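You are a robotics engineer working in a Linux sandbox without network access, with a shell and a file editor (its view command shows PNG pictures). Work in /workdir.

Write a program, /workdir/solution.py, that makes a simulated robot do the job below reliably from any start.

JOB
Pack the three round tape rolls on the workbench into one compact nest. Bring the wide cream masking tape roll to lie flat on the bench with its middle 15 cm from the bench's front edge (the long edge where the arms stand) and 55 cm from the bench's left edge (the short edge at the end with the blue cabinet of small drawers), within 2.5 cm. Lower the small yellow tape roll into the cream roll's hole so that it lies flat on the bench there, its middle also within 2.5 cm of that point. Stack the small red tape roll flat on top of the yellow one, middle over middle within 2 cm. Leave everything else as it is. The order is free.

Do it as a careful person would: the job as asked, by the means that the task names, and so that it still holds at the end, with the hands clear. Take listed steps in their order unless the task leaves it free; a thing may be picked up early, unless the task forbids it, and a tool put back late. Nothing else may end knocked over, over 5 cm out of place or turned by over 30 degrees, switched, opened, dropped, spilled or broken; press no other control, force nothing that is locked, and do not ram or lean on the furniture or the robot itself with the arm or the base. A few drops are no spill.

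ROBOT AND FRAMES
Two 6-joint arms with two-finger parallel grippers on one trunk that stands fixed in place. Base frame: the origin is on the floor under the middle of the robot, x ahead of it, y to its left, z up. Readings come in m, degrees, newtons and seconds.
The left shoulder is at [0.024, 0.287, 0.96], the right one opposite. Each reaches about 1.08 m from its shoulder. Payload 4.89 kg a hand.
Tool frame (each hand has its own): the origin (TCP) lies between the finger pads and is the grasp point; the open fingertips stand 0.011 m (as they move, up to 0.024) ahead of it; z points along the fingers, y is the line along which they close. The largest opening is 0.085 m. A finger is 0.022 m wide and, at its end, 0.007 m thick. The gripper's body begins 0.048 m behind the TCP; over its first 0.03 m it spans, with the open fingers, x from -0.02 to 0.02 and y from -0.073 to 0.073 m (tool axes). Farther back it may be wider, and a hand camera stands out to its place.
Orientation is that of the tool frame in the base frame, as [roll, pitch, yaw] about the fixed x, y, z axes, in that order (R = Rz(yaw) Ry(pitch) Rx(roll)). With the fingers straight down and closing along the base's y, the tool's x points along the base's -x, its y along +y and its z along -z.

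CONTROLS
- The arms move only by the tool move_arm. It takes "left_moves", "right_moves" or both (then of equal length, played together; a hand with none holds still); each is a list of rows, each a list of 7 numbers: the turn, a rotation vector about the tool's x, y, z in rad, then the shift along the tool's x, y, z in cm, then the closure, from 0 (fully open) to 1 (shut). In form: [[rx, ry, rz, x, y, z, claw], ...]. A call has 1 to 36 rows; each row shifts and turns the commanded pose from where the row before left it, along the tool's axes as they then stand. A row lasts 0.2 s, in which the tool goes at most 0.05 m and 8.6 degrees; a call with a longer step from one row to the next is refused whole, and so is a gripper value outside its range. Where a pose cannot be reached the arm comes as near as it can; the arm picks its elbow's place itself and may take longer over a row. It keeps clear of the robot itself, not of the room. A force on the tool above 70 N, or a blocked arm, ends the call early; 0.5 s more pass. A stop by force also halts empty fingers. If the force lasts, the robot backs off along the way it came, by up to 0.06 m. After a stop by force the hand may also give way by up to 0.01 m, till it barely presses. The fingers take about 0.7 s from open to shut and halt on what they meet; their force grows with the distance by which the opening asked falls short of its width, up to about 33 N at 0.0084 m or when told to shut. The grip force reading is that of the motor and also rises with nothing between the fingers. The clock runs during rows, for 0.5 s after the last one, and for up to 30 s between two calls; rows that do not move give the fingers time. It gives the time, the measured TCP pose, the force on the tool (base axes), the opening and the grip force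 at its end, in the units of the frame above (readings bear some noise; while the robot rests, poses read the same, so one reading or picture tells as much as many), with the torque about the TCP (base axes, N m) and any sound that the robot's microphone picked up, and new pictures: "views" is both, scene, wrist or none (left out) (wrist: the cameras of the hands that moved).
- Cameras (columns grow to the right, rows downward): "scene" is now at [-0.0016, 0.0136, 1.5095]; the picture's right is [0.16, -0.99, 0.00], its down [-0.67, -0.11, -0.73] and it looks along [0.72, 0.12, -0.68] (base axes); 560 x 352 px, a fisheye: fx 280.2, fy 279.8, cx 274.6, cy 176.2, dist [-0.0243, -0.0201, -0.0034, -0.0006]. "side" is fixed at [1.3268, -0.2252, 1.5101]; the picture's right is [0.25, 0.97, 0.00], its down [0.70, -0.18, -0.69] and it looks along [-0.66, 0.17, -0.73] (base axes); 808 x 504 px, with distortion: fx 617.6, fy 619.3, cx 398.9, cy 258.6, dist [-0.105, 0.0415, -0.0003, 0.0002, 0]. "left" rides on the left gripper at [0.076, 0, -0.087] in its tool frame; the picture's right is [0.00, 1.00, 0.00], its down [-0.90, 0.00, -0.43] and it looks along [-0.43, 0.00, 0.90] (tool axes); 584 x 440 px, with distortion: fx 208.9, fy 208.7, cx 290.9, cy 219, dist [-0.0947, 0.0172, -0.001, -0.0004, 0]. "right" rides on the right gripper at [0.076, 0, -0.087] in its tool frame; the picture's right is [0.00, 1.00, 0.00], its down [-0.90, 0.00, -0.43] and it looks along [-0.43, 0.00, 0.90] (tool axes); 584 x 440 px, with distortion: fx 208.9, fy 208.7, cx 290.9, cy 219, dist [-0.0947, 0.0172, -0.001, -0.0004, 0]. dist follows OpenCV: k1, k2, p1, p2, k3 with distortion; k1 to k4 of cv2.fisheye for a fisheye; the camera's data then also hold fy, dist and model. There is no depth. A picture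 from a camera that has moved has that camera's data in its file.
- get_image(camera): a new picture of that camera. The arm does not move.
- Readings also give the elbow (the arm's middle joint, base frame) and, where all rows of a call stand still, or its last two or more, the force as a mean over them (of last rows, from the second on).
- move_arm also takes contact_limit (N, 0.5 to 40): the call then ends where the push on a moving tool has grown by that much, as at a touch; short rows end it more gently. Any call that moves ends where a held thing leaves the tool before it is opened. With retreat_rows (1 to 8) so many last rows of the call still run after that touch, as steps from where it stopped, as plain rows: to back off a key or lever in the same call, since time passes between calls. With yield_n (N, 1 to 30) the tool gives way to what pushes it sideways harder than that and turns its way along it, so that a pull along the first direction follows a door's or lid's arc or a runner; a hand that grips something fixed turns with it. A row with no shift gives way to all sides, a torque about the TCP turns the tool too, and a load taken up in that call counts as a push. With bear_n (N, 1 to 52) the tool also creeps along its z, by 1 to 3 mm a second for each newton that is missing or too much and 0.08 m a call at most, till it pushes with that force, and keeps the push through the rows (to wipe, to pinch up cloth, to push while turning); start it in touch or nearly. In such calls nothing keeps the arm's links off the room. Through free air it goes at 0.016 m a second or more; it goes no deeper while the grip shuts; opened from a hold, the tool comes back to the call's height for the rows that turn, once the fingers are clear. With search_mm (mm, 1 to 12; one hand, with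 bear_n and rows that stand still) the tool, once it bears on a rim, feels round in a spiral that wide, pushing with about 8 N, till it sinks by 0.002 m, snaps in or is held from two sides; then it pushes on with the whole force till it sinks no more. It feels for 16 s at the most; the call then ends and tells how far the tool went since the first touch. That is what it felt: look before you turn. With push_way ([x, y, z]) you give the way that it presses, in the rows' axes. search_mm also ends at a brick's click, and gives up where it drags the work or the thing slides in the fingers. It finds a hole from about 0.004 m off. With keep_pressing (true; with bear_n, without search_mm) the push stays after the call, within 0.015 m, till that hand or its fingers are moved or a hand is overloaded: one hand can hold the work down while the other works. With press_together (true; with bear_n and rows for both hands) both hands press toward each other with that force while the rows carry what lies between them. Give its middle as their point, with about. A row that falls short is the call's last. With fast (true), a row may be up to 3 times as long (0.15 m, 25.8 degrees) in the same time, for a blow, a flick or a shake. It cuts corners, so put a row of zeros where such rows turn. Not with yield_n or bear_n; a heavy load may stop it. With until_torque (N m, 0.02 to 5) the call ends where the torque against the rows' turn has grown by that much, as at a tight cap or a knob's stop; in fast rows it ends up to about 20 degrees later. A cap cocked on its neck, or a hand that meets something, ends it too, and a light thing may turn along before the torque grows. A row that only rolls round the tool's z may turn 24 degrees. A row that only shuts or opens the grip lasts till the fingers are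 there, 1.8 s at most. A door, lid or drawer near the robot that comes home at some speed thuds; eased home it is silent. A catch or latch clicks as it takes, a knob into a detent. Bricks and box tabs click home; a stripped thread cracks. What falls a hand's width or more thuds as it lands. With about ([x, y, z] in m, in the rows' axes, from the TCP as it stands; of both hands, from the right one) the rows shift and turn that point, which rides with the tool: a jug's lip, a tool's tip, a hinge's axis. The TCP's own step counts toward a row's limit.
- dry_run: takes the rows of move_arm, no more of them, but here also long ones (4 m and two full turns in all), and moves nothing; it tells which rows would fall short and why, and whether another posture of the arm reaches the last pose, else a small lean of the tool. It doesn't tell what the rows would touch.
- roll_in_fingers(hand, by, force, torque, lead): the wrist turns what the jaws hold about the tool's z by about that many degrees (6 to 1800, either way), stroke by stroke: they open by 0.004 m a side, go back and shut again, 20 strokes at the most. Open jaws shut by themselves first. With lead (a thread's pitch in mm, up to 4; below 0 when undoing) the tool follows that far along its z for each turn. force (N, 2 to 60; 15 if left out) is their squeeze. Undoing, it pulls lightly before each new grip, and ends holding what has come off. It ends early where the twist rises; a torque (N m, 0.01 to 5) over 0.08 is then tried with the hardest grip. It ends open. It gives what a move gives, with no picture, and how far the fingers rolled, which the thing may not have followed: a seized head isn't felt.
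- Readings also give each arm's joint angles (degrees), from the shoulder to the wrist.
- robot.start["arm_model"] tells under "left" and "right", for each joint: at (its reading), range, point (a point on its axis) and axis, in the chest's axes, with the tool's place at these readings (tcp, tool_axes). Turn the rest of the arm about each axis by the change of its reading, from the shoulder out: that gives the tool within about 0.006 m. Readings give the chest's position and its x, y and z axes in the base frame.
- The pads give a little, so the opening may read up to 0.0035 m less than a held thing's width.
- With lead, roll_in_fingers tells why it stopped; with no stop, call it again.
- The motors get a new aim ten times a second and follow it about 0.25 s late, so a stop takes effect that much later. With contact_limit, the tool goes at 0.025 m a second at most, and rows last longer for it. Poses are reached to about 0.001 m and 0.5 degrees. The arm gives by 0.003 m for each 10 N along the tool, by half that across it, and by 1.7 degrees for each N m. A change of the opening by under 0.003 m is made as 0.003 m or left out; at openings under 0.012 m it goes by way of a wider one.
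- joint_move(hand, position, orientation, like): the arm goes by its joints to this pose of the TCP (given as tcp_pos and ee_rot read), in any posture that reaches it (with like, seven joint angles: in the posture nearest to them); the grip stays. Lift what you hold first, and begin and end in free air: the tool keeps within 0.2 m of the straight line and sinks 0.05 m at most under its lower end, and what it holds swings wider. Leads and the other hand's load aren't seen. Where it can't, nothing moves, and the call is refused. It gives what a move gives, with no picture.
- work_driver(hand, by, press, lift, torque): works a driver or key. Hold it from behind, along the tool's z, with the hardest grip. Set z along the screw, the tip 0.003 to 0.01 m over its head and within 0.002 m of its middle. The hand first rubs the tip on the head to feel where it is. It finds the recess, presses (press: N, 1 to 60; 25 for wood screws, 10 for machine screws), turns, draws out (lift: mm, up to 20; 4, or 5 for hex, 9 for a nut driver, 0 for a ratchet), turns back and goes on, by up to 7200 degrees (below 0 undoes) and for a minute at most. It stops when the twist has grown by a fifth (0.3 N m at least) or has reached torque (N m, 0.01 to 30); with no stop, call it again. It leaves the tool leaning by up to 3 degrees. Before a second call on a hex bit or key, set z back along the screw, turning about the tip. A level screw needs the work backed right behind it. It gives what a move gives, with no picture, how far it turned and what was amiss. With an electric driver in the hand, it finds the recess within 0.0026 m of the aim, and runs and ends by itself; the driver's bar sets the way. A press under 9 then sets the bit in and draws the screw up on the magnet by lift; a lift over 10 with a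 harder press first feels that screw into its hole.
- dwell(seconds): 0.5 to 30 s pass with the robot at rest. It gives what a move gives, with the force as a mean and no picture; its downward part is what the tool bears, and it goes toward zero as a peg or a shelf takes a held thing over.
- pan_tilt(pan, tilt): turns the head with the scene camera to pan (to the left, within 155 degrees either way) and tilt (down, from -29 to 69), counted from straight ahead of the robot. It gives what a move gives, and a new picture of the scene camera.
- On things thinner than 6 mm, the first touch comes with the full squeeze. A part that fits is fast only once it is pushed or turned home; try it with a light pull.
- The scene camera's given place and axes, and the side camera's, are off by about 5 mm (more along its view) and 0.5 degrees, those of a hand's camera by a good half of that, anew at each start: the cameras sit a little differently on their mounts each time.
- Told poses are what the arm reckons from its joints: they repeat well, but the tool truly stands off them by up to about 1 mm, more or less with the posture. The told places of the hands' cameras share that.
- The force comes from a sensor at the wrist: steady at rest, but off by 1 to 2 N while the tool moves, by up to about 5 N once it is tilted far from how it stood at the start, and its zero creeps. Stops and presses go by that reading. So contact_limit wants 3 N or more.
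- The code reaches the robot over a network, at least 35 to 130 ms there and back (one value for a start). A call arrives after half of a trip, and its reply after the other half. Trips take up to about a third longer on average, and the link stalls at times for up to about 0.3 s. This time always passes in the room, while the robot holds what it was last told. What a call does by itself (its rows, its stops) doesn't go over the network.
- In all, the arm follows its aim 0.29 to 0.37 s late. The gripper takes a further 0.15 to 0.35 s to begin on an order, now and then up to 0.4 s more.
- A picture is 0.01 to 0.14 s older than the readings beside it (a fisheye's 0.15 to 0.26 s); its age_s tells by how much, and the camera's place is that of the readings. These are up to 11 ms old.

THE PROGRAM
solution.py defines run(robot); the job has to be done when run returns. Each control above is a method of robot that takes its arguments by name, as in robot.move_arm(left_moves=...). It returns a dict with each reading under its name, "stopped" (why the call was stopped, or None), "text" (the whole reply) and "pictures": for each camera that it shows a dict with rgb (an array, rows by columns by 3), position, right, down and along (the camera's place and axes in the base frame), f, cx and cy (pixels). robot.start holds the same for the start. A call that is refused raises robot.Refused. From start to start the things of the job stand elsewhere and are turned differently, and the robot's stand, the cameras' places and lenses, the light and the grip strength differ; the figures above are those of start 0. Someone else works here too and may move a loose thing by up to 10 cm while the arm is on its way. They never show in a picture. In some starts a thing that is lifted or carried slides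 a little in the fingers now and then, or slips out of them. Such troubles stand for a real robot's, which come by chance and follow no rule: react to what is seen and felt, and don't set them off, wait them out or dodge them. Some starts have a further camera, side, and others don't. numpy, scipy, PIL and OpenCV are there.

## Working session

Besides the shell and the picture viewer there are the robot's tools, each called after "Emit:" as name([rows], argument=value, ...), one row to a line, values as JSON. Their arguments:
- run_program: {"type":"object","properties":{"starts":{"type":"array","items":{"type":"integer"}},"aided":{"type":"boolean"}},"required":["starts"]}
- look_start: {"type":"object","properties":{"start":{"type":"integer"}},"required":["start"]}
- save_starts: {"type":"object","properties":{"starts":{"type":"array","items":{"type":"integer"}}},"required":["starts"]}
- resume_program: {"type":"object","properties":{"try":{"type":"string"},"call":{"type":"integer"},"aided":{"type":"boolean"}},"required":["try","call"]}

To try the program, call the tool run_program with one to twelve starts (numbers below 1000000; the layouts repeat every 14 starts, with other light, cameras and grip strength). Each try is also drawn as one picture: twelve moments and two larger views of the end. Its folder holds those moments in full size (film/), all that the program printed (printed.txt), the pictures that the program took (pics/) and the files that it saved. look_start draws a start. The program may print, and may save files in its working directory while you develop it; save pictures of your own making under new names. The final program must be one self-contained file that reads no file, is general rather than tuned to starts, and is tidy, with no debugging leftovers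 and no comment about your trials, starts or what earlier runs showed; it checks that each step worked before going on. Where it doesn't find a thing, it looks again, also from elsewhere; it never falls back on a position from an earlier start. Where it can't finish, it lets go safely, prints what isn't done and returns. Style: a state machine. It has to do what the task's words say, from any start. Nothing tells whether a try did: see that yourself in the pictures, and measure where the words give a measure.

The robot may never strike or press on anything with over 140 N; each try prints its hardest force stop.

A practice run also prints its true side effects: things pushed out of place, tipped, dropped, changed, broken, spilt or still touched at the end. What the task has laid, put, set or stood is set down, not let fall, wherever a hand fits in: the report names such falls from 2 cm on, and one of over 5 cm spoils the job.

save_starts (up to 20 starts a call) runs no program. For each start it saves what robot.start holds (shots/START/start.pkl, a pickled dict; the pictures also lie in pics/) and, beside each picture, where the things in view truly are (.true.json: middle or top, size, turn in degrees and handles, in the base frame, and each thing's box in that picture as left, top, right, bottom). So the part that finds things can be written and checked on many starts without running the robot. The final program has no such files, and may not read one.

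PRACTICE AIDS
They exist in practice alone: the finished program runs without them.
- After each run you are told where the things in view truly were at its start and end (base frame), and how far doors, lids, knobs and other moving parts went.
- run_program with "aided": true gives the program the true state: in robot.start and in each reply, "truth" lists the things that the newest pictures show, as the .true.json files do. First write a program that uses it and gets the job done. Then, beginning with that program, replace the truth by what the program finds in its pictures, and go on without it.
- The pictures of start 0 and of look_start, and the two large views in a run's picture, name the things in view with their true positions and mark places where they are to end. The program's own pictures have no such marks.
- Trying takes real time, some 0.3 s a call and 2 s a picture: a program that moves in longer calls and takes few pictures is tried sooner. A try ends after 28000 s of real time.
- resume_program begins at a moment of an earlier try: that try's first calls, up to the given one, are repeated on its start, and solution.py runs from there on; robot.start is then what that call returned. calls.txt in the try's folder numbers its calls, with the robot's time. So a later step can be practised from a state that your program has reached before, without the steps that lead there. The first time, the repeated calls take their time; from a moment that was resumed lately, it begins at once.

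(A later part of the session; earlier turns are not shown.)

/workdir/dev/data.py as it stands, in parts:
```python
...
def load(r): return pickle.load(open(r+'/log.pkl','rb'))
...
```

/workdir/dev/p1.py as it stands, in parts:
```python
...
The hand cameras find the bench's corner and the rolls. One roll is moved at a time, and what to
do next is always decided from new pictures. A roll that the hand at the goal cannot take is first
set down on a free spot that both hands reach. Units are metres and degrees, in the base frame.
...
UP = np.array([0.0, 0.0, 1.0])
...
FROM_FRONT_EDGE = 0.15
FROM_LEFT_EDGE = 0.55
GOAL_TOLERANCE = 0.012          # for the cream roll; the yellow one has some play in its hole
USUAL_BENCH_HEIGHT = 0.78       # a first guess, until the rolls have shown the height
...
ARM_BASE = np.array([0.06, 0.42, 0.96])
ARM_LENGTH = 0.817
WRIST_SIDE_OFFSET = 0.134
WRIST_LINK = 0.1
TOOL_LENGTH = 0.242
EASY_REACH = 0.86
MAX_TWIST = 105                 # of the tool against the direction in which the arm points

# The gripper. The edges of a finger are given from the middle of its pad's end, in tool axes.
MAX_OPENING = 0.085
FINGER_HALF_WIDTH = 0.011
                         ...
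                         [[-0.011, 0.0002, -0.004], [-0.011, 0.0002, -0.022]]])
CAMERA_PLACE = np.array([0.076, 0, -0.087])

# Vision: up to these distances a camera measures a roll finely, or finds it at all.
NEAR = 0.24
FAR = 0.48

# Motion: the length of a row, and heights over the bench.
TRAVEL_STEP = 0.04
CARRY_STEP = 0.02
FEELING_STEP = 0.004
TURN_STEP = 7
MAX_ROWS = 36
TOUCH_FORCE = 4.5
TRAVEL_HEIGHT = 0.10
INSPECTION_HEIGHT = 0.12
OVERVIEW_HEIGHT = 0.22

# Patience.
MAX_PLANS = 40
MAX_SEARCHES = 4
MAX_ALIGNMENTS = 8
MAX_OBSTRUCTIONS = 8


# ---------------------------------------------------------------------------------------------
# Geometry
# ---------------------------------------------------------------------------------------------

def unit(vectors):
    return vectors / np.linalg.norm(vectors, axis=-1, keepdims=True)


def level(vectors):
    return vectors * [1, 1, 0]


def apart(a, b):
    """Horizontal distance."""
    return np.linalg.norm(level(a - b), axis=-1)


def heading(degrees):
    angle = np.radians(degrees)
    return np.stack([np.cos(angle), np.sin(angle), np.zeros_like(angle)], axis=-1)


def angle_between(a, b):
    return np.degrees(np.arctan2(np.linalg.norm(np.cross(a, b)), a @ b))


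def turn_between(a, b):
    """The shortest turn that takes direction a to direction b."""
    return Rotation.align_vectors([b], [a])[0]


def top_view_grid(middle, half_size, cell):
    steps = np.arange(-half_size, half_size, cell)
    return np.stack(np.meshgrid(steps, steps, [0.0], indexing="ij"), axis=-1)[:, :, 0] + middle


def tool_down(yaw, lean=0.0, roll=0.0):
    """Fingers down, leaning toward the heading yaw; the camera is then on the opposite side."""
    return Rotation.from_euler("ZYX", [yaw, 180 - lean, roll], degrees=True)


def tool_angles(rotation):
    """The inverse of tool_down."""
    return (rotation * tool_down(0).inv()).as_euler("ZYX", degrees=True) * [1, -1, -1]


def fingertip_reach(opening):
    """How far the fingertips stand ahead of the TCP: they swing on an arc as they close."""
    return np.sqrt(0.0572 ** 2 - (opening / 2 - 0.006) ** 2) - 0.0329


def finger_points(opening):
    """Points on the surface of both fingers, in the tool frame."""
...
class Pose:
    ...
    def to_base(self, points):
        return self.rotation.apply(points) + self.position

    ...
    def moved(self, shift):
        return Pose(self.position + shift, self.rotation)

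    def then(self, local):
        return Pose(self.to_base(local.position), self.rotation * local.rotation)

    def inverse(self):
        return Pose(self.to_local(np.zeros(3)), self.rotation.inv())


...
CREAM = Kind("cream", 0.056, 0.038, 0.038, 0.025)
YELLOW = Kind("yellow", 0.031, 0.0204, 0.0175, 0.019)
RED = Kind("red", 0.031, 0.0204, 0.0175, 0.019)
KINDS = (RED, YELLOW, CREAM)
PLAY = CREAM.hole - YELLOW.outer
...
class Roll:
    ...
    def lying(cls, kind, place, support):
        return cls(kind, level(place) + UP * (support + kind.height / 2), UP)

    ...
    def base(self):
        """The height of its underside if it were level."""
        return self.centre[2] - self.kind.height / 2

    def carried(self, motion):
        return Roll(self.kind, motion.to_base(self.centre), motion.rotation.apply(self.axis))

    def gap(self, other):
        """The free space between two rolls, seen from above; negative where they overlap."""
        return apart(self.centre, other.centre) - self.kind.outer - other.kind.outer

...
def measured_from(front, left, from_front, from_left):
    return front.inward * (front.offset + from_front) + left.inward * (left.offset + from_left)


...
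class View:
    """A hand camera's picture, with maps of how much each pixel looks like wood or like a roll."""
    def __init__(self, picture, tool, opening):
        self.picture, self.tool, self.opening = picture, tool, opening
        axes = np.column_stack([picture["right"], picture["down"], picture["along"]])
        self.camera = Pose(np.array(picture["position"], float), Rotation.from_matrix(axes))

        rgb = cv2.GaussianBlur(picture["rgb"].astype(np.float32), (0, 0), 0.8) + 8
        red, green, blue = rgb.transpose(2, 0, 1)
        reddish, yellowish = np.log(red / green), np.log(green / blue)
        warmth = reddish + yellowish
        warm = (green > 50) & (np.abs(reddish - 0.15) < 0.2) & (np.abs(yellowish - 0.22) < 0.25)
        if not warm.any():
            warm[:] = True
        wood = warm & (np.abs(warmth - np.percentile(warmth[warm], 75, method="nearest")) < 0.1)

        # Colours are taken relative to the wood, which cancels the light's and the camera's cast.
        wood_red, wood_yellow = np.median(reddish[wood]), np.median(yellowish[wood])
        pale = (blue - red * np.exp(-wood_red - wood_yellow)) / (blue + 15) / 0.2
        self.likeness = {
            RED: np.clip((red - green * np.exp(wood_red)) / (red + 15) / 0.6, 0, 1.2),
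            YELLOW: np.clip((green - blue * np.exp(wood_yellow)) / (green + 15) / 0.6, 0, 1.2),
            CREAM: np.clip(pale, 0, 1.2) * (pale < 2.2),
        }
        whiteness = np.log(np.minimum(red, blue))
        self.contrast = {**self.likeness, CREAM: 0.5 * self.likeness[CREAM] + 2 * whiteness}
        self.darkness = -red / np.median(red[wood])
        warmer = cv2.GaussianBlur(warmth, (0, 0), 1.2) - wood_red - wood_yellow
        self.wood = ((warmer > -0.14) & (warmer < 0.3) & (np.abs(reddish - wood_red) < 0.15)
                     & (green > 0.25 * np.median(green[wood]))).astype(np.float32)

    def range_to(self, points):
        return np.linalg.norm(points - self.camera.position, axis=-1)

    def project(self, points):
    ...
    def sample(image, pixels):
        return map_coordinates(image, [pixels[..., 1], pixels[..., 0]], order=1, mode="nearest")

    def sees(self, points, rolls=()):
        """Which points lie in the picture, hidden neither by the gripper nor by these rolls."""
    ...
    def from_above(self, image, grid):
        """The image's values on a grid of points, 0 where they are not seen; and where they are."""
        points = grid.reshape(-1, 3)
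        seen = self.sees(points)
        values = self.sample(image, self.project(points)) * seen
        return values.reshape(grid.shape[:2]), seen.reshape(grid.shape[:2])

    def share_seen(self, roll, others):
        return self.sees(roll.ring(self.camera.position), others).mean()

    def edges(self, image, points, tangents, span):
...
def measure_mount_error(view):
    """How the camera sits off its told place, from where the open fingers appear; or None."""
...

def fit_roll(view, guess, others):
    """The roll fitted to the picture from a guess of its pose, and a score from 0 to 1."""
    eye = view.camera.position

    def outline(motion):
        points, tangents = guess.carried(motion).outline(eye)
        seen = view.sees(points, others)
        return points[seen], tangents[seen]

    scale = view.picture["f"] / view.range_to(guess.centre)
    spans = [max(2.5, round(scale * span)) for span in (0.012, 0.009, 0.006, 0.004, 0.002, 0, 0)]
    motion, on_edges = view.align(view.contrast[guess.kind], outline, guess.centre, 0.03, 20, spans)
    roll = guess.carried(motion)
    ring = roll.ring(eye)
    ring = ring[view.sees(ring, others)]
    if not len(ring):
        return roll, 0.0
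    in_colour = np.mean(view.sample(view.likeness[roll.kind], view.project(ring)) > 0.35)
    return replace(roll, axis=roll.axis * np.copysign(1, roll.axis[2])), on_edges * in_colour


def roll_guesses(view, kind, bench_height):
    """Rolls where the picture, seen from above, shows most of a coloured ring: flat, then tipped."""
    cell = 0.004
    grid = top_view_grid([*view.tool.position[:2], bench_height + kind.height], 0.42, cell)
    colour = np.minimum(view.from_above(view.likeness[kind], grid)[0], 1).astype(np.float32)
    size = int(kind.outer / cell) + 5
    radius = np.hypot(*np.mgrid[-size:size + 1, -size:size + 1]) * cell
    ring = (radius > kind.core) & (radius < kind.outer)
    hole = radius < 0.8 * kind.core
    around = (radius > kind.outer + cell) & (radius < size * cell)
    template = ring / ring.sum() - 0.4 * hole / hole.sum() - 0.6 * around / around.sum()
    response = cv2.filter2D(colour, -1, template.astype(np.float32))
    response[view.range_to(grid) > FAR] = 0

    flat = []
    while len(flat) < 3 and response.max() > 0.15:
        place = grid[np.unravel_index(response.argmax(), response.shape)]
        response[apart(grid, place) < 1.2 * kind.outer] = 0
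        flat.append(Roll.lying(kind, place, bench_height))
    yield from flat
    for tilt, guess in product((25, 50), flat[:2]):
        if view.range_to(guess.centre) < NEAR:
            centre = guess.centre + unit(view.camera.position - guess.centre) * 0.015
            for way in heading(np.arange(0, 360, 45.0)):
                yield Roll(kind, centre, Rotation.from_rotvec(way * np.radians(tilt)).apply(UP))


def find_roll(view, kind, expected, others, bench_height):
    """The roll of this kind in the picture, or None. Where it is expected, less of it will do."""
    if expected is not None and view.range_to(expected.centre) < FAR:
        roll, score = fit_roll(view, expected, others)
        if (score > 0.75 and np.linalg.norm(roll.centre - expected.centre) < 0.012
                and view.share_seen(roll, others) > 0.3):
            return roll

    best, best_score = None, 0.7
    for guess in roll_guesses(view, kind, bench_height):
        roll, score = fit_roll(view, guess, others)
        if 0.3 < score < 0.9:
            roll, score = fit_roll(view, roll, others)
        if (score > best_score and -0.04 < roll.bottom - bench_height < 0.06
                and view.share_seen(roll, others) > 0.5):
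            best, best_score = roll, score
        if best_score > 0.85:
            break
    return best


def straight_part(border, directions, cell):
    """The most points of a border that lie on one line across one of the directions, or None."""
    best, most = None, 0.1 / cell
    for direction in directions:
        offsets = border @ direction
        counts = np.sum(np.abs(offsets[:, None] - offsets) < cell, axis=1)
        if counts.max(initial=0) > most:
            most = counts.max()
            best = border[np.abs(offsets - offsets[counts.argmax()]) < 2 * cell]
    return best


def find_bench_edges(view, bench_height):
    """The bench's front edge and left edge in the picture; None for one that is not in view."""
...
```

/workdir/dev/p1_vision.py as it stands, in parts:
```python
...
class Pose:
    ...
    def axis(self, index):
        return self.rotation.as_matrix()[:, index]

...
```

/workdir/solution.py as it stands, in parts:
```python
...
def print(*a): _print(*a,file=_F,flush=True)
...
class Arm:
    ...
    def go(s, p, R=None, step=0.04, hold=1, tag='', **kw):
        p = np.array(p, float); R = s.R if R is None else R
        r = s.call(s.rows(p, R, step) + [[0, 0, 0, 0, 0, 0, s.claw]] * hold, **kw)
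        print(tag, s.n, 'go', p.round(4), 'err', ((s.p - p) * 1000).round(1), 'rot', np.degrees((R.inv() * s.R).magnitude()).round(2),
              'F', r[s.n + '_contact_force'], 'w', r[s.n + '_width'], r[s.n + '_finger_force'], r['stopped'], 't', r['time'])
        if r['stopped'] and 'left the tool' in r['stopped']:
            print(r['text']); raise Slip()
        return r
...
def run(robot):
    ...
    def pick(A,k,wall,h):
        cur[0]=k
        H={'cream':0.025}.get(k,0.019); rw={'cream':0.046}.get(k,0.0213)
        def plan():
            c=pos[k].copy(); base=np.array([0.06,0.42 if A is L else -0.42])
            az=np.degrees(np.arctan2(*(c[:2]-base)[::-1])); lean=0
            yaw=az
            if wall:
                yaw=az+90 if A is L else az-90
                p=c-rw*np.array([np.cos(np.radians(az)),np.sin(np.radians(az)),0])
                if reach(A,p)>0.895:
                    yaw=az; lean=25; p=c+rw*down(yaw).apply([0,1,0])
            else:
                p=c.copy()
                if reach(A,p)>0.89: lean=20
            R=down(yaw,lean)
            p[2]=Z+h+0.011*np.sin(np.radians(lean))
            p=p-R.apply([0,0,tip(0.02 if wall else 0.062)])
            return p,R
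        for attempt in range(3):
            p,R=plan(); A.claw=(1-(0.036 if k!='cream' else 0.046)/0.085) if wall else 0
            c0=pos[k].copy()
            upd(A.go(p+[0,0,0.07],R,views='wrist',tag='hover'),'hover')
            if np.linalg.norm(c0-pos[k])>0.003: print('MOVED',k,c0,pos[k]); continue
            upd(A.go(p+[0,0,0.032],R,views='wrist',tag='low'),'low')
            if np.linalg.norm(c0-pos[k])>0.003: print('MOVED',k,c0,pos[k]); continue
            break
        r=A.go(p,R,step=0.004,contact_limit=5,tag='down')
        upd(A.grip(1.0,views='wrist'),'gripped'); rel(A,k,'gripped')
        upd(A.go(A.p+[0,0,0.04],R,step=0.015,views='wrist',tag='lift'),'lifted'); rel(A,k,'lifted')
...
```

```bash
cd /workdir; python3 - <<'E'
s=open('dev/p1.py').read()
s=s.replace('''        whiteness = np.log(np.minimum(red, blue))
        self.contrast = {**self.likeness, CREAM: 0.5 * self.likeness[CREAM] + 2 * whiteness}
''','''        # For edges, brightness counts too: colour alone bleeds into dark gaps.
        self.contrast = {
            RED: self.likeness[RED] * (red + 15) / cv2.dilate(red + 15, np.ones((5, 5))),
            YELLOW: self.likeness[YELLOW] * (green + 15) / cv2.dilate(green + 15, np.ones((5, 5))),
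            CREAM: 0.5 * self.likeness[CREAM] + 2 * np.log(np.minimum(red, blue)),
        }
''')
s=s.replace('''    def share_seen(self, roll, others):
        return self.sees(roll.ring(self.camera.position), others).mean()
''','''    def shows(self, roll, others):
        """The share of a roll's face that is in sight, and the share of that in the roll's colour."""
        ring = roll.ring(self.camera.position)
        seen = self.sees(ring, others)
        coloured = self.sample(self.likeness[roll.kind], self.project(ring)) > 0.35
        return seen.mean(), np.sum(seen & coloured) / max(seen.sum(), 1)
''')
s=s.replace('''def fit_roll(view, guess, others):
    """The roll fitted to the picture from a guess of its pose, and a score from 0 to 1."""
    eye = view.camera.position

    def outline(motion):
        points, tangents = guess.carried(motion).outline(eye)
''','''def fit_roll(view, guess, others, least_seen):
    """The roll fitted to the picture from a guess of its pose, and a score from 0 to 1."""
    def outline(motion):
        points, tangents = guess.carried(motion).outline(view.camera.position)
''')
s=s.replace('''    ring = roll.ring(eye)
    ring = ring[view.sees(ring, others)]
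    if not len(ring):
        return roll, 0.0
    in_colour = np.mean(view.sample(view.likeness[roll.kind], view.project(ring)) > 0.35)
    return replace(roll, axis=roll.axis * np.copysign(1, roll.axis[2])), on_edges * in_colour
''','''    seen, coloured = view.shows(roll, others)
    score = on_edges * coloured if seen > least_seen else 0.0
    return replace(roll, axis=roll.axis * np.copysign(1, roll.axis[2])), score


def refit_roll(view, expected, others):
    """The roll, if the picture shows it about where it is expected; else None."""
    if view.range_to(expected.centre) > FAR:
        return None
    roll, score = fit_roll(view, expected, others, least_seen=0.38)
    return roll if score > 0.75 and np.linalg.norm(roll.centre - expected.centre) < 0.015 else None
''')
s=s.replace('''    response[view.range_to(grid) > FAR] = 0
''','''    wood_nearby = cv2.blur(view.from_above(view.wood, grid)[0], (45, 45))
    response[(view.range_to(grid) > FAR) | (wood_nearby < 0.15)] = 0
''')
a=s.index('def find_roll('); b=s.index('def straight_part')
s=s[:a]+'''def find_roll(view, kind, others, bench_height):
    """The roll of this kind anywhere on the bench in the picture, or None."""
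    best, best_score = None, 0.7
    for guess in roll_guesses(view, kind, bench_height):
        roll, score = fit_roll(view, guess, others, least_seen=0.4)
        if score > 0.3:
            roll, score = fit_roll(view, roll, others, least_seen=0.5)
        if score > best_score and -0.04 < roll.bottom - bench_height < 0.06:
            best, best_score = roll, score
        if best_score > 0.85:
            break
    return best


'''+s[b:]
s=s.replace('''CAMERA_PLACE = np.array([0.076, 0, -0.087])
''','')
s=s.replace('''    def carried(self, motion):''','''    def lies_at(self, height):
        return self.tilt < 4 and abs(self.base - height) < 0.005

    def carried(self, motion):''')
a=s.index('# Vision: up to'); b=s.index('# ------')
s=s[:a]+'''# Vision: up to these distances a camera measures a roll finely, or finds it at all.
NEAR = 0.24
FAR = 0.48
MAP_CELL = 0.01

# Where the hands go to look for the bench's corner and for the rolls, and where they wait.
CORNER_OUTLOOKS = np.array([[0.76, 0.52, 0], [0.68, 0.6, 0], [0.8, 0.6, 0], [0.6, 0.48, 0]])
ROLL_OUTLOOKS = np.array([[0.78, y, 0] for y in (-0.15, 0.15, -0.4, 0.4, -0.6, 0.6)])
WAITING_PLACE = np.array([0.6, 0.45, 0])

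# Motion: the length of a row, and heights over the bench.
TRAVEL_STEP = 0.04
CARRY_STEP = 0.02
FEELING_STEP = 0.004
TURN_STEP = 7
MAX_ROWS = 36
TOUCH_FORCE = 4.5
TRAVEL_HEIGHT = 0.10
INSPECTION_HEIGHT = 0.12
OVERVIEW_HEIGHT = 0.22
CARRY_CLEARANCE = 0.013

# Patience.
MAX_PLANS = 50
MAX_SEARCHES = 6
MAX_ALIGNMENTS = 8
MAX_OBSTRUCTIONS = 8


'''+s[b:]
open('dev/p1.py','w').write(s)
E
cat > dev/p2.py <<'E'


# ---------------------------------------------------------------------------------------------
# The scene
# ---------------------------------------------------------------------------------------------

class Scene:
    """What the pictures have shown of the bench and of the rolls on it."""

    def __init__(self):
        self.rolls = {}
        self.goal = None
        self.height, self.height_seen_from = USUAL_BENCH_HEIGHT, 1.0
        self.grid = top_view_grid([0.8, 0, 0], 0.9, MAP_CELL)
        self.bare = np.zeros(self.grid.shape[:2], bool)

    def others(self, *kinds):
        return [self.rolls[kind] for kind in KINDS if kind in self.rolls and kind not in kinds]

    def note_bare_wood(self, view):
        grid = self.grid + UP * self.height
        self.bare |= (view.from_above(view.wood, grid)[0] > 0.5) & (view.range_to(grid) < FAR)

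    def is_bare(self, points):
        cells = np.round((points - self.grid[0, 0])[:, :2] / MAP_CELL).T
        return map_coordinates(self.bare.astype(float), cells, order=0) > 0

    def update_roll(self, view, kind):
        """Take in what the picture shows of a roll that is not in the hand; True if it is seen."""
        known, others = self.rolls.get(kind), self.others(kind)
        roll = known and refit_roll(view, known, others)
        roll = roll or find_roll(view, kind, others, self.height)
        if roll is None:
            if known and view.range_to(known.centre) < FAR:
                seen, coloured = view.shows(known, others)
                if seen > 0.3 and coloured < 0.2:
                    del self.rolls[kind]
            return False

        distance = view.range_to(roll.centre)
        if (kind is CREAM and roll.tilt < 3 and distance < self.height_seen_from
                and abs(roll.base - self.height) < 0.04 * self.height_seen_from):
            self.height, self.height_seen_from = roll.base, distance
        # A picture gives the direction better than the distance: slide the roll onto the bench.
        if roll.tilt < 7 and abs(roll.base - self.height) < 0.04 * distance:
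            ray = roll.centre - view.camera.position
            place = roll.centre + ray * (self.height - roll.base) / ray[2]
            roll = Roll.lying(kind, place, self.height)
        if not known or distance < NEAR or apart(roll.centre, known.centre) > 0.05 * distance:
            self.rolls[kind] = roll
        return True

    def in_hole(self, kind, layer):
        """Whether a small roll lies flat in the cream roll's hole: lowest (0), or on the other (1)."""
        roll, cream = self.rolls.get(kind), self.rolls.get(CREAM)
        return bool(roll and cream and apart(roll.centre, cream.centre) < PLAY + 0.004
                    and roll.lies_at(cream.base + layer * kind.height))

    def passengers(self, kind):
        """The small roll that lies in this roll's hole, and is moved with it."""
        return [small for small in (YELLOW, RED) if kind is CREAM and self.in_hole(small, 0)]

    def undone(self):
        """The rolls that are not in their places, in the order in which they go there."""
        cream = self.rolls.get(CREAM)
        in_place = {
            CREAM: (cream and self.goal is not None and cream.lies_at(self.height)
                    and apart(cream.centre, self.goal) < GOAL_TOLERANCE),
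            YELLOW: self.in_hole(YELLOW, 0) or self.in_hole(RED, 1),    # red hides what bears it
            RED: self.in_hole(RED, 1),
        }
        return [kind for kind, done in in_place.items() if not done]

    def next_move(self):
        """The roll to move next, and whether it goes to its place or only out of the way."""
        kind = self.undone()[0]
        roll = self.rolls.get(kind)
        for other in self.others(kind, CREAM):
            if self.in_hole(other.kind, 0) and kind is not YELLOW:
                continue
            on_top = roll and other.gap(roll) < 0 and other.base > roll.base + 0.004
            if on_top or other.gap(self.place_for(CREAM)) < 0.008:
                return other.kind, False
        return kind, True

    def place_for(self, kind):
        """The roll as it is to lie in the end."""
        if kind is CREAM:
            return Roll.lying(CREAM, self.goal, self.height)
        middle = self.rolls[CREAM].centre
        if kind is YELLOW:
            return Roll.lying(YELLOW, middle, self.height)
        between = (middle + self.rolls[YELLOW].centre) / 2
        return Roll.lying(RED, between, self.height + YELLOW.height)

    def free_spot_for(self, roll, hands):
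        """The roll on bare wood, away from the goal and the other rolls, in reach of these hands."""
        room = distance_transform_edt(self.bare) * MAP_CELL
        for other in [*self.others(roll.kind, *self.passengers(roll.kind)), self.place_for(CREAM)]:
            room = np.minimum(room, apart(self.grid, other.centre) - other.kind.outer)
        reach = np.max([apart(self.grid, hand.base) for hand in hands], axis=0)
        cost = (100 * np.maximum(roll.kind.outer + 0.02 - room, 0)
                + 10 * np.maximum(roll.kind.outer + 0.07 - room, 0)
                + 40 * np.maximum(reach - EASY_REACH, 0)
                + reach + 0.4 * apart(self.grid, roll.centre))
        place = self.grid[np.unravel_index(cost.argmin(), cost.shape)]
        return Roll.lying(roll.kind, place, self.height)


# ---------------------------------------------------------------------------------------------
# The hands
# ---------------------------------------------------------------------------------------------

class Slipped(Exception):
    """The roll has left the fingers."""


class Obstructed(Exception):
    """A move was cut short by something other than a touch that was asked for."""


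class Hand:
    def __init__(self, robot, name, side):
        self.robot, self.name = robot, name
        self.base = ARM_BASE * [1, side, 1]
        self.waiting_place = WAITING_PLACE * [1, side, 1]
        self.asked_opening = MAX_OPENING
        self.mount_error = None
        self.read(robot.start)

    def read(self, reply):
        rotation = Rotation.from_euler("xyz", reply[f"{self.name}_ee_rot"], degrees=True)
        self.pose = Pose(np.array(reply[f"{self.name}_tcp_pos"], float), rotation)
        self.opening = reply[f"{self.name}_width"]

    def azimuth(self, point):
        x, y, _ = point - self.base
        return np.degrees(np.arctan2(y, x))

    def strain(self, pose):
        """A cost for holding this pose and for rising from it; infinite if the arm cannot."""
        fingers = pose.rotation.apply(UP)
        wrist = pose.position + 0.08 * UP - TOOL_LENGTH * fingers
        lean = np.arctan2(fingers @ heading(self.azimuth(wrist)), -fingers[2])
        out = np.sqrt(max(apart(wrist, self.base) ** 2 - WRIST_SIDE_OFFSET ** 2, 0))
        spare = ARM_LENGTH - np.hypot(out - WRIST_LINK * np.cos(lean),
                                      wrist[2] - self.base[2] - WRIST_LINK * np.sin(lean))
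        twist = abs(tool_angles(pose.rotation)[0] - self.azimuth(pose.position))
        slant = angle_between(fingers, -UP)
        if spare < 0.012 or twist > MAX_TWIST or slant > MAX_SLANT:
            return np.inf
        return max(0.04 - spare, 0) / 0.015 + twist / 180 + slant / 12

    def vantage(self, place, height):
        """A pose at this height over the place, or as near to that as the arm reaches."""
        yaw = self.azimuth(place)
        pose = Pose(level(place) + UP * height, tool_down(yaw))
        while np.isinf(self.strain(pose)) and apart(pose.position, self.base) > 0.3:
            pose = pose.moved(-0.01 * heading(yaw))
        return pose

    def play(self, steps, **options):
        """Run the steps as rows; True if they ended early at a touch that was asked for."""
        closure = 1 - self.asked_opening / MAX_OPENING
        rows = [[*map(float, step), float(closure)] for step in steps]
        for first in range(0, len(rows), MAX_ROWS):
            moves = {f"{self.name}_moves": rows[first:first + MAX_ROWS]}
            reply = self.robot.move_arm(**moves, **options)
            self.read(reply)
            if reply["stopped"]:
                if "left the tool" in reply["stopped"]:
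                    raise Slipped
                if "contact_limit" not in options:
                    raise Obstructed(reply["stopped"])
                return True
        return False

    def move(self, target, step, **options):
        """Go in a straight line. The yaw is never wrapped, so the wrist stays within its range."""
        ends = np.array([[*pose.position, *tool_angles(pose.rotation)] for pose in (self.pose, target)])
        shift, turn = np.linalg.norm((ends[1] - ends[0]).reshape(2, 3), axis=1)
        count = int(max(shift / step, turn / TURN_STEP)) + 1
        poses = [Pose(way[:3], tool_down(*way[3:])) for way in np.linspace(*ends, count + 1)]
        changes = [before.inverse().then(after) for before, after in zip(poses, poses[1:])]
        steps = [[*change.rotation.as_rotvec(), *100 * change.position] for change in changes]
        return self.play([*steps, np.zeros(6)], **options)

    def feel(self, target):
        """Move slowly toward the target; True if something was touched on the way."""
        return self.move(target, FEELING_STEP, contact_limit=TOUCH_FORCE)

    def open_to(self, opening):
        self.asked_opening = opening
        self.play(np.zeros((2, 6)))

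    def view(self):
        reply = self.robot.get_image(camera=self.name)
        self.read(reply)
        view = View(reply["pictures"][self.name], self.pose, self.opening)
        if self.mount_error is None and self.opening > MAX_OPENING - 0.001:
            self.mount_error = measure_mount_error(view)
        if self.mount_error is not None:
            view.camera = view.camera.then(self.mount_error)
        return view


# ---------------------------------------------------------------------------------------------
# Grasps
# ---------------------------------------------------------------------------------------------

@dataclass(frozen=True)
class Grasp:
    hand: Hand
    roll: Roll          # as it lies
    pose: Pose
    width: float        # of what the fingers close on
    opening: float      # of the fingers on their way in

    def above(self, height):
        return self.pose.moved(self.roll.axis * height)

    def following(self, roll):
        return replace(self, roll=roll, pose=self.pose.moved(roll.centre - self.roll.centre))

    def resembles(self, other):
        turn = (self.pose.rotation.inv() * other.pose.rotation).magnitude()
        return apart(self.pose.position, other.pose.position) < 0.02 and turn < np.radians(25)


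def crowding(points, rolls):
    """A cost for finger points that come close to these rolls; infinite if they touch."""
    clearance = min((roll.distance(points).min() for roll in rolls), default=np.inf)
    return max(0.008 - clearance, 0) / 0.001 if clearance > 0.001 else np.inf


def rated_grasps(scene, hand, kind, for_the_nest):
    """The ways in which this hand can take the roll, each with a cost.

    A roll is taken by its wall, with one finger in its hole, or across its outside. Only a finger
    on the wall fits between yellow and cream, and on red the fingertips have to stay above cream.
    """
    roll, passengers = scene.rolls[kind], scene.passengers(kind)
    bystanders = scene.others(kind, *passengers)
    wall = kind.outer - kind.hole + passengers[0].wall if passengers else kind.wall
    holds = [(1, wall), (-1, wall)]
    if kind is RED or (kind is YELLOW and not for_the_nest):
        holds.append((0, 2 * kind.outer))
    leans, tip_heights = (0, 12, -12, 25, -25), (0.004, 0.011)
    if for_the_nest and kind is not CREAM:
        leans, tip_heights = (0,), (0.007 if kind is YELLOW else 0.009,)

    upright = turn_between(UP, roll.axis)
    yaws = hand.azimuth(roll.centre) + np.arange(-90, 91, 15)
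    for yaw, lean, (side, width), tip_height in product(yaws, leans, holds, tip_heights):
        rotation = upright * tool_down(yaw, lean)
        rise = tip_height + FINGER_HALF_WIDTH * abs(np.sin(np.radians(lean))) - kind.height / 2
        offset = rotation.apply([0, side * (kind.outer - width / 2), -fingertip_reach(width)])
        pose = Pose(roll.centre + roll.axis * rise + offset, rotation)
        closed = pose.to_base(finger_points(width))
        cost = hand.strain(pose) + crowding(closed, bystanders) + 300 * tip_height + abs(lean) / 25
        if np.isinf(cost) or closed[:, 2].min() < scene.height + 0.002:
            continue
        for slack in (0.023, 0.018, 0.008):
            opening = min(width + slack, MAX_OPENING)
            fingers = pose.to_base(finger_points(opening))
            over_clutter = 1 - scene.is_bare(fingers).mean()
            yield (cost + crowding(fingers, [*scene.rolls.values()]) + 3 * over_clutter,
                   Grasp(hand, roll, pose, width, opening))


def placing_pose(scene, grasp, held, place):
    """The tool pose that holds the roll as at the place, turned to suit reach and room; or None."""
    tool = grasp.hand.pose
    neighbours = [other for other in scene.others(held.kind, *scene.passengers(held.kind))
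                  if other.gap(place) > 0]
    best, best_cost = None, np.inf
    for yaw in range(-180, 180, 15):
        turn = Rotation.from_euler("z", yaw, degrees=True) * turn_between(held.axis, UP)
        pose = Pose(place.centre + turn.apply(tool.position - held.centre), turn * tool.rotation)
        cost = (abs(yaw) / 90 + grasp.hand.strain(pose)
                + crowding(pose.to_base(finger_points(grasp.opening)), neighbours))
        if cost < best_cost:
            best, best_cost = pose, cost
    return best


# ---------------------------------------------------------------------------------------------
# The state machine
# ---------------------------------------------------------------------------------------------

class State(Enum):
    SURVEY = auto()
    PLAN = auto()
    SEARCH = auto()
    APPROACH = auto()
    GRIP = auto()
    CARRY = auto()
    LOWER = auto()
    RELEASE = auto()
    INSPECT = auto()
    WITHDRAW = auto()
    GIVE_UP = auto()
    DONE = auto()


class Job:
    """Each state is a method that returns the next state."""

    def __init__(self, robot):
        self.robot = robot
        self.left, self.right = Hand(robot, "left", 1), Hand(robot, "right", -1)
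        self.scene = Scene()
        self.seen = set()           # the rolls that the last picture showed
        self.grasp = None           # the grasp that is being made or held
        self.for_the_nest = False   # whether its roll goes to its place, or to a free spot
        self.load = {}              # the rolls in the hand, in the tool frame
        self.failed_grasps = []
        self.plans = self.searches = self.alignments = self.obstructions = 0

    def run(self):
        handlers = {
            State.SURVEY: self.survey, State.PLAN: self.plan, State.SEARCH: self.search,
            State.APPROACH: self.approach, State.GRIP: self.grip, State.CARRY: self.carry,
            State.LOWER: self.lower, State.RELEASE: self.release, State.INSPECT: self.inspect,
            State.WITHDRAW: self.withdraw, State.GIVE_UP: self.give_up,
        }
        state = State.SURVEY
        while state is not State.DONE:
            try:
                state = handlers[state]()
            except Slipped:
                state = self.after_slip()
            except (Obstructed, self.robot.Refused) as reason:
                state = self.after_obstruction(reason)

    # ----- States

    def survey(self):
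        """Get an overview of the rolls, and measure the goal from the bench's corner."""
        self.look_from(self.right, ROLL_OUTLOOKS[0], OVERVIEW_HEIGHT)
        for outlook in CORNER_OUTLOOKS:
            goals = []
            while len(goals) < 2:
                view = self.look_from(self.left, outlook, OVERVIEW_HEIGHT)
                front, left = find_bench_edges(view, self.scene.height)
                if left is None:
                    break
                goals.append(measured_from(front, left, FROM_FRONT_EDGE, FROM_LEFT_EDGE))
                outlook = measured_from(front, left, 0.12, 0.2)     # with the camera over the edge
            if len(goals) == 2 and apart(*goals) < 0.02:
                self.scene.goal = goals[1]
                return State.PLAN
        print("The bench's front left corner was not found.")
        return State.GIVE_UP

    def plan(self):
        """Choose the roll to move next, where it goes, and how to take it."""
        if not self.scene.undone():
            return State.WITHDRAW
        self.plans += 1
        if self.plans > MAX_PLANS:
            return State.GIVE_UP
        kind, to_its_place = self.scene.next_move()
        if kind not in self.scene.rolls:
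            return State.SEARCH

        cost, self.grasp = self.best_grasp([self.left, self.right], kind, for_the_nest=False)
        self.for_the_nest = False
        if to_its_place:
            direct_cost, direct = self.best_grasp([self.nest_hand()], kind, for_the_nest=True)
            if direct_cost < cost + DETOUR_COST:
                self.grasp, self.for_the_nest = direct, True
        if self.grasp is None:
            print(f"No hand can take the {kind.name} roll as it seems to lie; looking again.")
            return State.SEARCH
        return State.APPROACH

    def search(self):
        """Look for the roll that is needed: where it was last seen, then along the bench."""
        self.searches += 1
        if self.searches > MAX_SEARCHES:
            return State.GIVE_UP
        kind, _ = self.scene.next_move()
        variation = 0.05 * heading(137.0 * self.searches)
        outlooks = [(place, OVERVIEW_HEIGHT) for place in ROLL_OUTLOOKS + variation]
        if self.grasp is not None:
            outlooks.insert(0, (self.grasp.hand.pose.position + variation, INSPECTION_HEIGHT))
        if kind in self.scene.rolls:
            outlooks.insert(0, (self.scene.rolls[kind].centre + variation, INSPECTION_HEIGHT))
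        for place, height in outlooks:
            self.look_from(self.nearest_hand(place), place, height)
            if kind in self.seen:
                break
        return State.PLAN

    def approach(self):
        """Come to just above the roll, making sure on the way that it is still there."""
        hand = self.grasp.hand
        self.travel(hand, self.grasp.above(0.075), self.grasp.opening)
        if not self.roll_is_there(within=0.008):
            return State.PLAN
        hand.move(self.grasp.above(0.035), CARRY_STEP)
        return State.GRIP if self.roll_is_there(within=0.004) else State.PLAN

    def grip(self):
        """Lower the fingers round the roll and close them; the opening tells if they have it."""
        hand, kind = self.grasp.hand, self.grasp.roll.kind
        touched = hand.feel(self.grasp.pose)
        if touched or np.linalg.norm(hand.pose.position - self.grasp.pose.position) > 0.004:
            self.note_failure("the fingers did not get round it")
            return State.INSPECT
        if not self.roll_is_there(within=0.004):
            return State.INSPECT
        hand.open_to(0)
        if abs(hand.opening - self.grasp.width) > 0.005:
            self.note_failure("the fingers did not close on it")
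            return State.RELEASE
        to_tool = hand.pose.inverse()
        self.load = {held: self.scene.rolls[held].carried(to_tool)
                     for held in [kind, *self.scene.passengers(kind)]}
        self.alignments = 0
        return State.CARRY

    def carry(self):
        """Lift the roll clear or bring it level over its place, one checked move at a time."""
        hand, roll = self.grasp.hand, self.held_roll()
        self.alignments += 1
        if self.for_the_nest and (self.scene.next_move() != (roll.kind, True)
                                  or self.alignments > MAX_ALIGNMENTS):
            return self.set_aside()
        place = self.destination()
        target = placing_pose(self.scene, self.grasp, roll, place)
        if target is None or self.alignments > MAX_ALIGNMENTS:
            return self.set_aside() if self.for_the_nest else State.LOWER

        height = self.carrying_height(roll, place)
        if apart(roll.centre, place.centre) < self.alignment_tolerance() and roll.tilt < 4:
            return State.LOWER
        if roll.bottom < height - CARRY_CLEARANCE / 2:
            hand.move(hand.pose.moved(UP * (height - roll.bottom)), CARRY_STEP)
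        else:
            hand.move(target.moved(UP * (height - place.base)), CARRY_STEP)
        self.look(hand)
        return State.CARRY

    def lower(self):
        """Lower the roll until it is borne; the height at which that happens tells if it is home."""
        hand, roll = self.grasp.hand, self.held_roll()
        if self.for_the_nest and roll.kind is YELLOW:
            # Once the roll dips into the hole, move it to one side to make room for the finger.
            fingertips = hand.pose.position[2] - fingertip_reach(hand.opening)
            dip = (roll.bottom + fingertips) / 2 - self.scene.rolls[CREAM].top
            if hand.feel(hand.pose.moved(-UP * dip)):
                return self.set_aside()
            aside = unit(level(roll.centre - hand.pose.position))
            hand.move(hand.pose.moved(aside * PLAY), FEELING_STEP)
        self.touch_down()
        if self.for_the_nest and self.held_roll().bottom > self.destination().base + 0.012:
            return self.set_aside()
        return State.RELEASE

    def release(self):
        """Open the fingers; inside the cream roll's hole there is room for only a little."""
        in_hole = self.for_the_nest and self.grasp.roll.kind is YELLOW
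        self.load = {}
        self.grasp.hand.open_to(self.grasp.width + 0.004 if in_hole else self.grasp.opening)
        return State.INSPECT

    def inspect(self):
        """See from above how the roll has come to lie."""
        hand = self.grasp.hand
        roll = self.scene.rolls.get(self.grasp.roll.kind)
        self.look_from(hand, roll.centre if roll else hand.pose.position, INSPECTION_HEIGHT)
        if roll and roll.kind not in self.seen:
            self.scene.rolls.pop(roll.kind, None)
        return State.PLAN

    def withdraw(self):
        """Take the hands away from the nest, and see that it still stands."""
        hand = self.nest_hand()
        place = self.scene.goal - 0.1 * heading(hand.azimuth(self.scene.goal))
        self.look_from(hand, place, OVERVIEW_HEIGHT)
        if self.scene.undone():
            return State.PLAN
        print("Done: the three rolls are nested at the goal.")
        return State.DONE

    def give_up(self):
        """Put down what is held, take the hands away and say what is not done."""
        if self.load:
            with suppress(Slipped, Obstructed, self.robot.Refused):
                self.touch_down()
            with suppress(Slipped, Obstructed, self.robot.Refused):
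                self.release()
        for hand in (self.left, self.right):
            with suppress(Slipped, Obstructed, self.robot.Refused):
                self.park(hand)
        steps = {CREAM: "the cream roll does not lie at the goal",
                 YELLOW: "the yellow roll does not lie in the cream roll's hole",
                 RED: "the red roll is not stacked on the yellow one"}
        for kind in self.scene.undone():
            print(f"Not done: {steps[kind]}.")
        return State.DONE

    # ----- Ways out of trouble

    def after_slip(self):
        self.note_failure("it slipped out of the fingers")
        self.held_roll()
        return State.RELEASE

    def after_obstruction(self, reason):
        print(f"A move was cut short: {reason}")
        self.obstructions += 1
        if self.obstructions > MAX_OBSTRUCTIONS:
            return State.GIVE_UP
        if self.load:
            self.for_the_nest = False
            return State.LOWER
        if self.grasp is not None:
            self.failed_grasps.append(self.grasp)
        return State.SURVEY if self.scene.goal is None else State.PLAN

    def set_aside(self):
        print(f"The {self.grasp.roll.kind.name} roll cannot go to its place now; setting it aside.")
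        self.for_the_nest, self.alignments = False, 0
        return State.CARRY

    def note_failure(self, what):
        print(f"The {self.grasp.roll.kind.name} roll: {what}.")
        self.failed_grasps.append(self.grasp)

    # ----- Looking

    def look(self, hand):
        """Take a picture with this hand, and bring the scene and the load up to date."""
        view = hand.view()
        if self.load:
            self.check_load(view)
        self.scene.note_bare_wood(view)
        self.seen = {kind for kind in KINDS
                     if kind not in self.load and self.scene.update_roll(view, kind)}
        return view

    def look_from(self, hand, place, height):
        self.travel(hand, hand.vantage(place, self.scene.height + height), MAX_OPENING)
        return self.look(hand)

    def check_load(self, view):
        """Make sure that the roll is still held, and follow it if it has slid in the fingers."""
        if view.opening < self.grasp.width - 0.007:
            raise Slipped
        expected = self.held_roll()
        roll = refit_roll(view, expected, self.scene.others(expected.kind))
        if roll is not None:
            if angle_between(roll.axis, expected.axis) < 3:
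                roll = replace(roll, axis=expected.axis)
            self.load[roll.kind] = roll.carried(view.tool.inverse())
            self.held_roll()

    def roll_is_there(self, within):
        """Look at the roll that is to be taken, and let the grasp follow a small correction."""
        planned = self.grasp.roll
        self.look(self.grasp.hand)
        if planned.kind not in self.seen:
            self.note_failure("it is not seen where it was")
            self.scene.rolls.pop(planned.kind, None)
            return False
        roll = self.scene.rolls[planned.kind]
        if (np.linalg.norm(roll.centre - planned.centre) > within
                or angle_between(roll.axis, planned.axis) > 8):
            return False
        self.grasp = self.grasp.following(roll)
        fingers = self.grasp.pose.to_base(finger_points(self.grasp.opening))
        return np.isfinite(crowding(fingers, self.scene.others(roll.kind)))

    # ----- Choosing

    def nearest_hand(self, place):
        return min(self.left, self.right, key=lambda hand: apart(place, hand.base))

    def nest_hand(self):
        return self.nearest_hand(self.scene.goal)

    def best_grasp(self, hands, kind, for_the_nest):
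        best_cost, best = np.inf, None
        for hand in hands:
            for cost, grasp in rated_grasps(self.scene, hand, kind, for_the_nest):
                if cost < best_cost:
                    cost += FAILURE_COST * sum(map(grasp.resembles, self.failed_grasps))
                if cost < best_cost:
                    best_cost, best = cost, grasp
        return best_cost, best

    def held_roll(self):
        """The roll in the hand; the scene learns where the hand has taken its load."""
        for kind, roll in self.load.items():
            self.scene.rolls[kind] = roll.carried(self.grasp.hand.pose)
        return self.scene.rolls.get(self.grasp.roll.kind)

    def destination(self):
        roll = self.held_roll()
        if self.for_the_nest:
            return self.scene.place_for(roll.kind)
        return self.scene.free_spot_for(roll, [self.grasp.hand, self.nest_hand()])

    def alignment_tolerance(self):
        return 0.002 if self.for_the_nest else 0.015

    def carrying_height(self, roll, place):
        """Just high enough for the underside of the roll to clear what lies along the way."""
        way = np.linspace(roll.centre, place.centre, 30)
        tops = [other.top for other in self.scene.others(*self.load)
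                if apart(way, other.centre).min() < other.kind.outer + roll.kind.outer + 0.02]
        return max([self.scene.height + CREAM.height, *tops]) + CARRY_CLEARANCE

    # ----- Moving

    def touch_down(self):
        hand = self.grasp.hand
        hand.feel(hand.pose.moved(UP * (self.scene.height - 0.01 - self.held_roll().bottom)))
        self.held_roll()

    def rise(self, hand):
        missing = self.scene.height + TRAVEL_HEIGHT - hand.pose.position[2]
        if missing > 0.01:
            hand.move(hand.pose.moved(UP * missing), CARRY_STEP)

    def park(self, hand):
        place = hand.waiting_place + UP * (self.scene.height + OVERVIEW_HEIGHT)
        if apart(hand.pose.position, place) > 0.02:
            self.rise(hand)
            hand.move(Pose(place, tool_down(0)), TRAVEL_STEP)

    def travel(self, hand, target, opening):
        """Take the empty hand to the target, above the rolls and with the other hand away."""
        self.park(self.right if hand is self.left else self.left)
        self.rise(hand)
        if opening != hand.asked_opening:
            hand.open_to(opening)
        hand.move(target, TRAVEL_STEP)


def run(robot):
    Job(robot).run()
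E
python3 - <<'E'
s=open('/workdir/dev/p1.py').read()
s=s.replace('''MAX_TWIST = 105                 # of the tool against the direction in which the arm points
''','''MAX_TWIST = 110                 # of the tool against the direction in which the arm points
MAX_SLANT = 36                  # of the fingers against the vertical; the camera stays off the bench
''')
s=s.replace('''# Patience.
''','''# Choosing a grasp: what it costs to go by way of a free spot, and to repeat one that has failed.
DETOUR_COST = 8
FAILURE_COST = 4

# Patience.
''')
open('/workdir/dev/p1.py','w').write(s)
E
cat > dev/log_wrap.py <<'E'


# ===== DEV =====
import pickle, time as _time
_F = open('log.txt', 'w')
def _log(*a): print(*a, file=_F, flush=True)
_LOOKS = []
class _Spy:
    def __init__(s, robot):
        s._r, s.start, s.Refused, s.truth, s.t = robot, robot.start, robot.Refused, robot.start.get('truth'), 0
    def move_arm(s, **kw):
        r = s._r.move_arm(**kw); s.t = r['time']; h = 'left' if 'left_moves' in kw else 'right'
        s.last = r
        if r['stopped']: _log('     stop', r['stopped'][:40], 'F', r[h + '_contact_force'], 'w', r[h + '_width'])
        return r
    def get_image(s, **kw):
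        r = s._r.get_image(**kw); s.truth = r.get('truth'); s.t = r['time']; s.last = r
        return r
def _mm(v): return '(' + ' '.join('%.1f' % (1e3 * x) for x in v) + ')'
class DevJob(Job):
    def look(self, hand):
        try:
            return super().look(hand)
        finally:
            spy = self.robot; out = []
            for k, r in self.scene.rolls.items():
                ts = [t for t in spy.truth or [] if t['name'] == ('masking tape' if k is CREAM else 'insulating tape')]
                flag = 'H' if k in self.load else '*' if k in self.seen else ''
                if ts and flag:
                    t = min(ts, key=lambda t: np.linalg.norm(r.centre - t['centre']))
                    out.append('%s%s err%s tilt %.0f/%.0f' % (k.name[0], flag, _mm(r.centre - t['centre']), r.tilt, t['tilt']))
                elif flag: out.append('%s%s %s tilt %.0f' % (k.name[0], flag, _mm(r.centre), r.tilt))
                else: out.append(k.name[0])
            _log('   look', len(_LOOKS), hand.name[0], _mm(hand.pose.position), 'w%.1f' % (hand.opening * 1e3), '|', ' | '.join(out))
            _LOOKS.append(dict(r={k: v for k, v in spy.last.items() if k != 'text'}, hand=hand.name, rolls={k.name: (r.centre, r.axis) for k, r in self.scene.rolls.items()},
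                               me=None if hand.mount_error is None else (hand.mount_error.position, hand.mount_error.rotation.as_rotvec())))
def _wrap(name):
    def f(self, *a):
        t0 = _time.process_time()
        s = getattr(Job, name)(self, *a)
        extra = ''
        if name == 'plan' and s is State.APPROACH:
            g = self.grasp; extra = '%s %s %s at %s ang %s w %.0f open %.0f' % (g.hand.name, g.roll.kind.name, 'NEST' if self.for_the_nest else 'aside', _mm(g.roll.centre), tool_angles(g.pose.rotation).round(), g.width * 1e3, g.opening * 1e3)
        if name == 'survey': extra = 'goal %s height %.4f' % (self.scene.goal, self.scene.height)
        if name == 'lower' and self.load: extra = 'bottom %.1f' % (1e3 * (self.held_roll().bottom - self.scene.height))
        _log('%.1f' % self.robot.t, name, '->', s.name, extra, 'cpu %.1f' % (_time.process_time() - t0))
        return s
    setattr(DevJob, name, f)
for _n in 'survey plan search approach grip carry lower release inspect withdraw give_up after_slip after_obstruction'.split(): _wrap(_n)
def run(robot):
    job = DevJob(_Spy(robot))
    try: job.run()
    finally:
        _log('height', job.scene.height)
        pickle.dump(dict(looks=_LOOKS, bare=job.scene.bare), open('log.pkl', 'wb'))
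E
cat dev/p1.py dev/p2.py dev/log_wrap.py > solution.py; python3 -m pyflakes solution.py 2>&1 | head; python3 -c "import ast;ast.parse(open('solution.py').read())"; wc -l dev/p1.py dev/p2.py
```

```text
python3.13: No module named pyflakes
  536 dev/p1.py
  645 dev/p2.py
 1181 total
```

Emit:
run_program(starts=[0], aided=true)

```text
start 0: the program crashed; ended at 5 s after 3 calls; force stops 0; side effects: none; picture: runs/005_start0/film.png
truly, at the start (base frame, m): masking tape middle [0.882, -0.026, 0.792], turned 61.0 degrees; workbench front strip top [0.855, -0.1, 0.78], turned -90.0 degrees; insulating tape middle [0.876, -0.17, 0.789], turned 173.0 degrees; insulating tape middle [0.862, -0.303, 0.789], turned -136.0 degrees
truly, at the end (base frame, m): masking tape middle [0.882, -0.026, 0.792], turned 61.0 degrees; workbench front strip top [0.855, -0.1, 0.78], turned -90.0 degrees; insulating tape middle [0.876, -0.17, 0.789], turned 173.0 degrees; insulating tape middle [0.862, -0.303, 0.789], turned -136.0 degrees; brown power board middle [1.041, -0.035, 0.792], turned to -0.0 degrees (shut -12.0, open 35.0); soldering iron middle [1.069, -0.2, 0.797], turned -89.0 degrees; old 100 F capacitor c11 middle [1.047, -0.01, 0.786], turned -71.0 degrees; old 100 F capacitor c10 middle [1.044, -0.003, 0.786], turned -71.0 degrees; four-wire ribbon middle [1.058, -0.029, 0.788], turned to 0.0 degrees (shut -35.0, open 5.0); old 10 F capacitor c3 middle [1.084, -0.091, 0.789], turned -55.0 degrees; electric screwdriver middle [1.101, -0.225, 0.79], turned -135.0 degrees; brown headphone board middle [1.07, 0.002, 0.786], turned to 0.0 degrees (shut -30.0, open 30.0); green circuit board middle [1.109, -0.063, 0.789], turned -55.0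 degrees; wire nippers middle [1.132, -0.256, 0.786], turned -90.0 degrees; volume wheel middle [1.141, -0.042, 0.79], turned to -0.0 degrees (shut 0.0, open 240.0); nippers handle middle [1.148, -0.291, 0.788], turned to -0.0 degrees (shut 0.0, open 21.0)
truly, parts that move: brown power board turns from -12 (shut) to 35 (open) degrees: -0 at the start, -0 to -0 on the way, -0 at the end; four-wire ribbon turns from -35 (shut) to 5 (open) degrees: 0 at the start, 0 to 0 on the way, 0 at the end; brown headphone board turns from -30 (shut) to 30 (open) degrees: 0 at the start, 0 to 0 on the way, 0 at the end; nippers handle turns from 0 (shut) to 21 (open) degrees: -0 at the start, -0 to -0 on the way, -0 at the end; volume wheel turns from 0 (shut) to 240 (open) degrees: -0 at the start, -0 to -0 on the way, -0 at the end
Traceback (most recent call last):
  File "solution.py", line 1233, in run
    try: job.run()
         ~~~~~~~^^
  File "solution.py", line 866, in run
    state = handlers[state]()
  File "solution.py", line 1221, in f
    s = getattr(Job, name)(self, *a)
  File "solution.py", line 876, in survey
    self.look_from(self.right, ROLL_OUTLOOKS[0], OVERVIEW_HEIGHT)
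    ~~~~~~~~~~~~~~^^^^^^^^^^^^^^^^^^^^^^^^^^^^^^^^^^^^^^^^^^^^^^^
  File "solution.py", line 1083, in look_from
    return self.look(hand)
           ~~~~~~~~~^^^^^^
  File "solution.py", line 1204, in look
    return super().look(hand)
           ~~~~~~~~~~~~^^^^^^
  File "solution.py", line 1073, in look
    view = hand.view()
  File "solution.py", line 733, in view
    reply = self.robot.get_image(camera=self.name)
  File "solution.py", line 1198, in get_image
    r = s._r.get_image(**kw); s.truth = r.get('truth'); s.t = r['time']; s.last = r
                                                              ~^^^^^^^^
KeyError: 'time'
```

```bash
cd /workdir; python3 - <<'E'
s=open('dev/p2.py').read()
s=s.replace('''        self.opening = reply[f"{self.name}_width"]
''','''        self.opening = reply[f"{self.name}_width"]
        self.picture = reply["pictures"].get(self.name)
''')
s=s.replace('''        reply = self.robot.get_image(camera=self.name)
        self.read(reply)
        view = View(reply["pictures"][self.name], self.pose, self.opening)
''','''        self.play(np.zeros((1, 6)), views="wrist")
        view = View(self.picture, self.pose, self.opening)
''')
s=s.replace("return self.play([*steps, np.zeros(6)], **options)","return self.play(steps, **options)")
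open('dev/p2.py','w').write(s)
s=open('dev/log_wrap.py').read()
a=s.index('    def get_image'); b=s.index('def _mm')
s=s[:a]+s[b:]
s=s.replace("        s.last = r\n","        s.last = r; s.truth = r.get('truth')\n")
open('dev/log_wrap.py','w').write(s)
E
cat dev/p1.py dev/p2.py dev/log_wrap.py > solution.py
```

```text
(no output)
```

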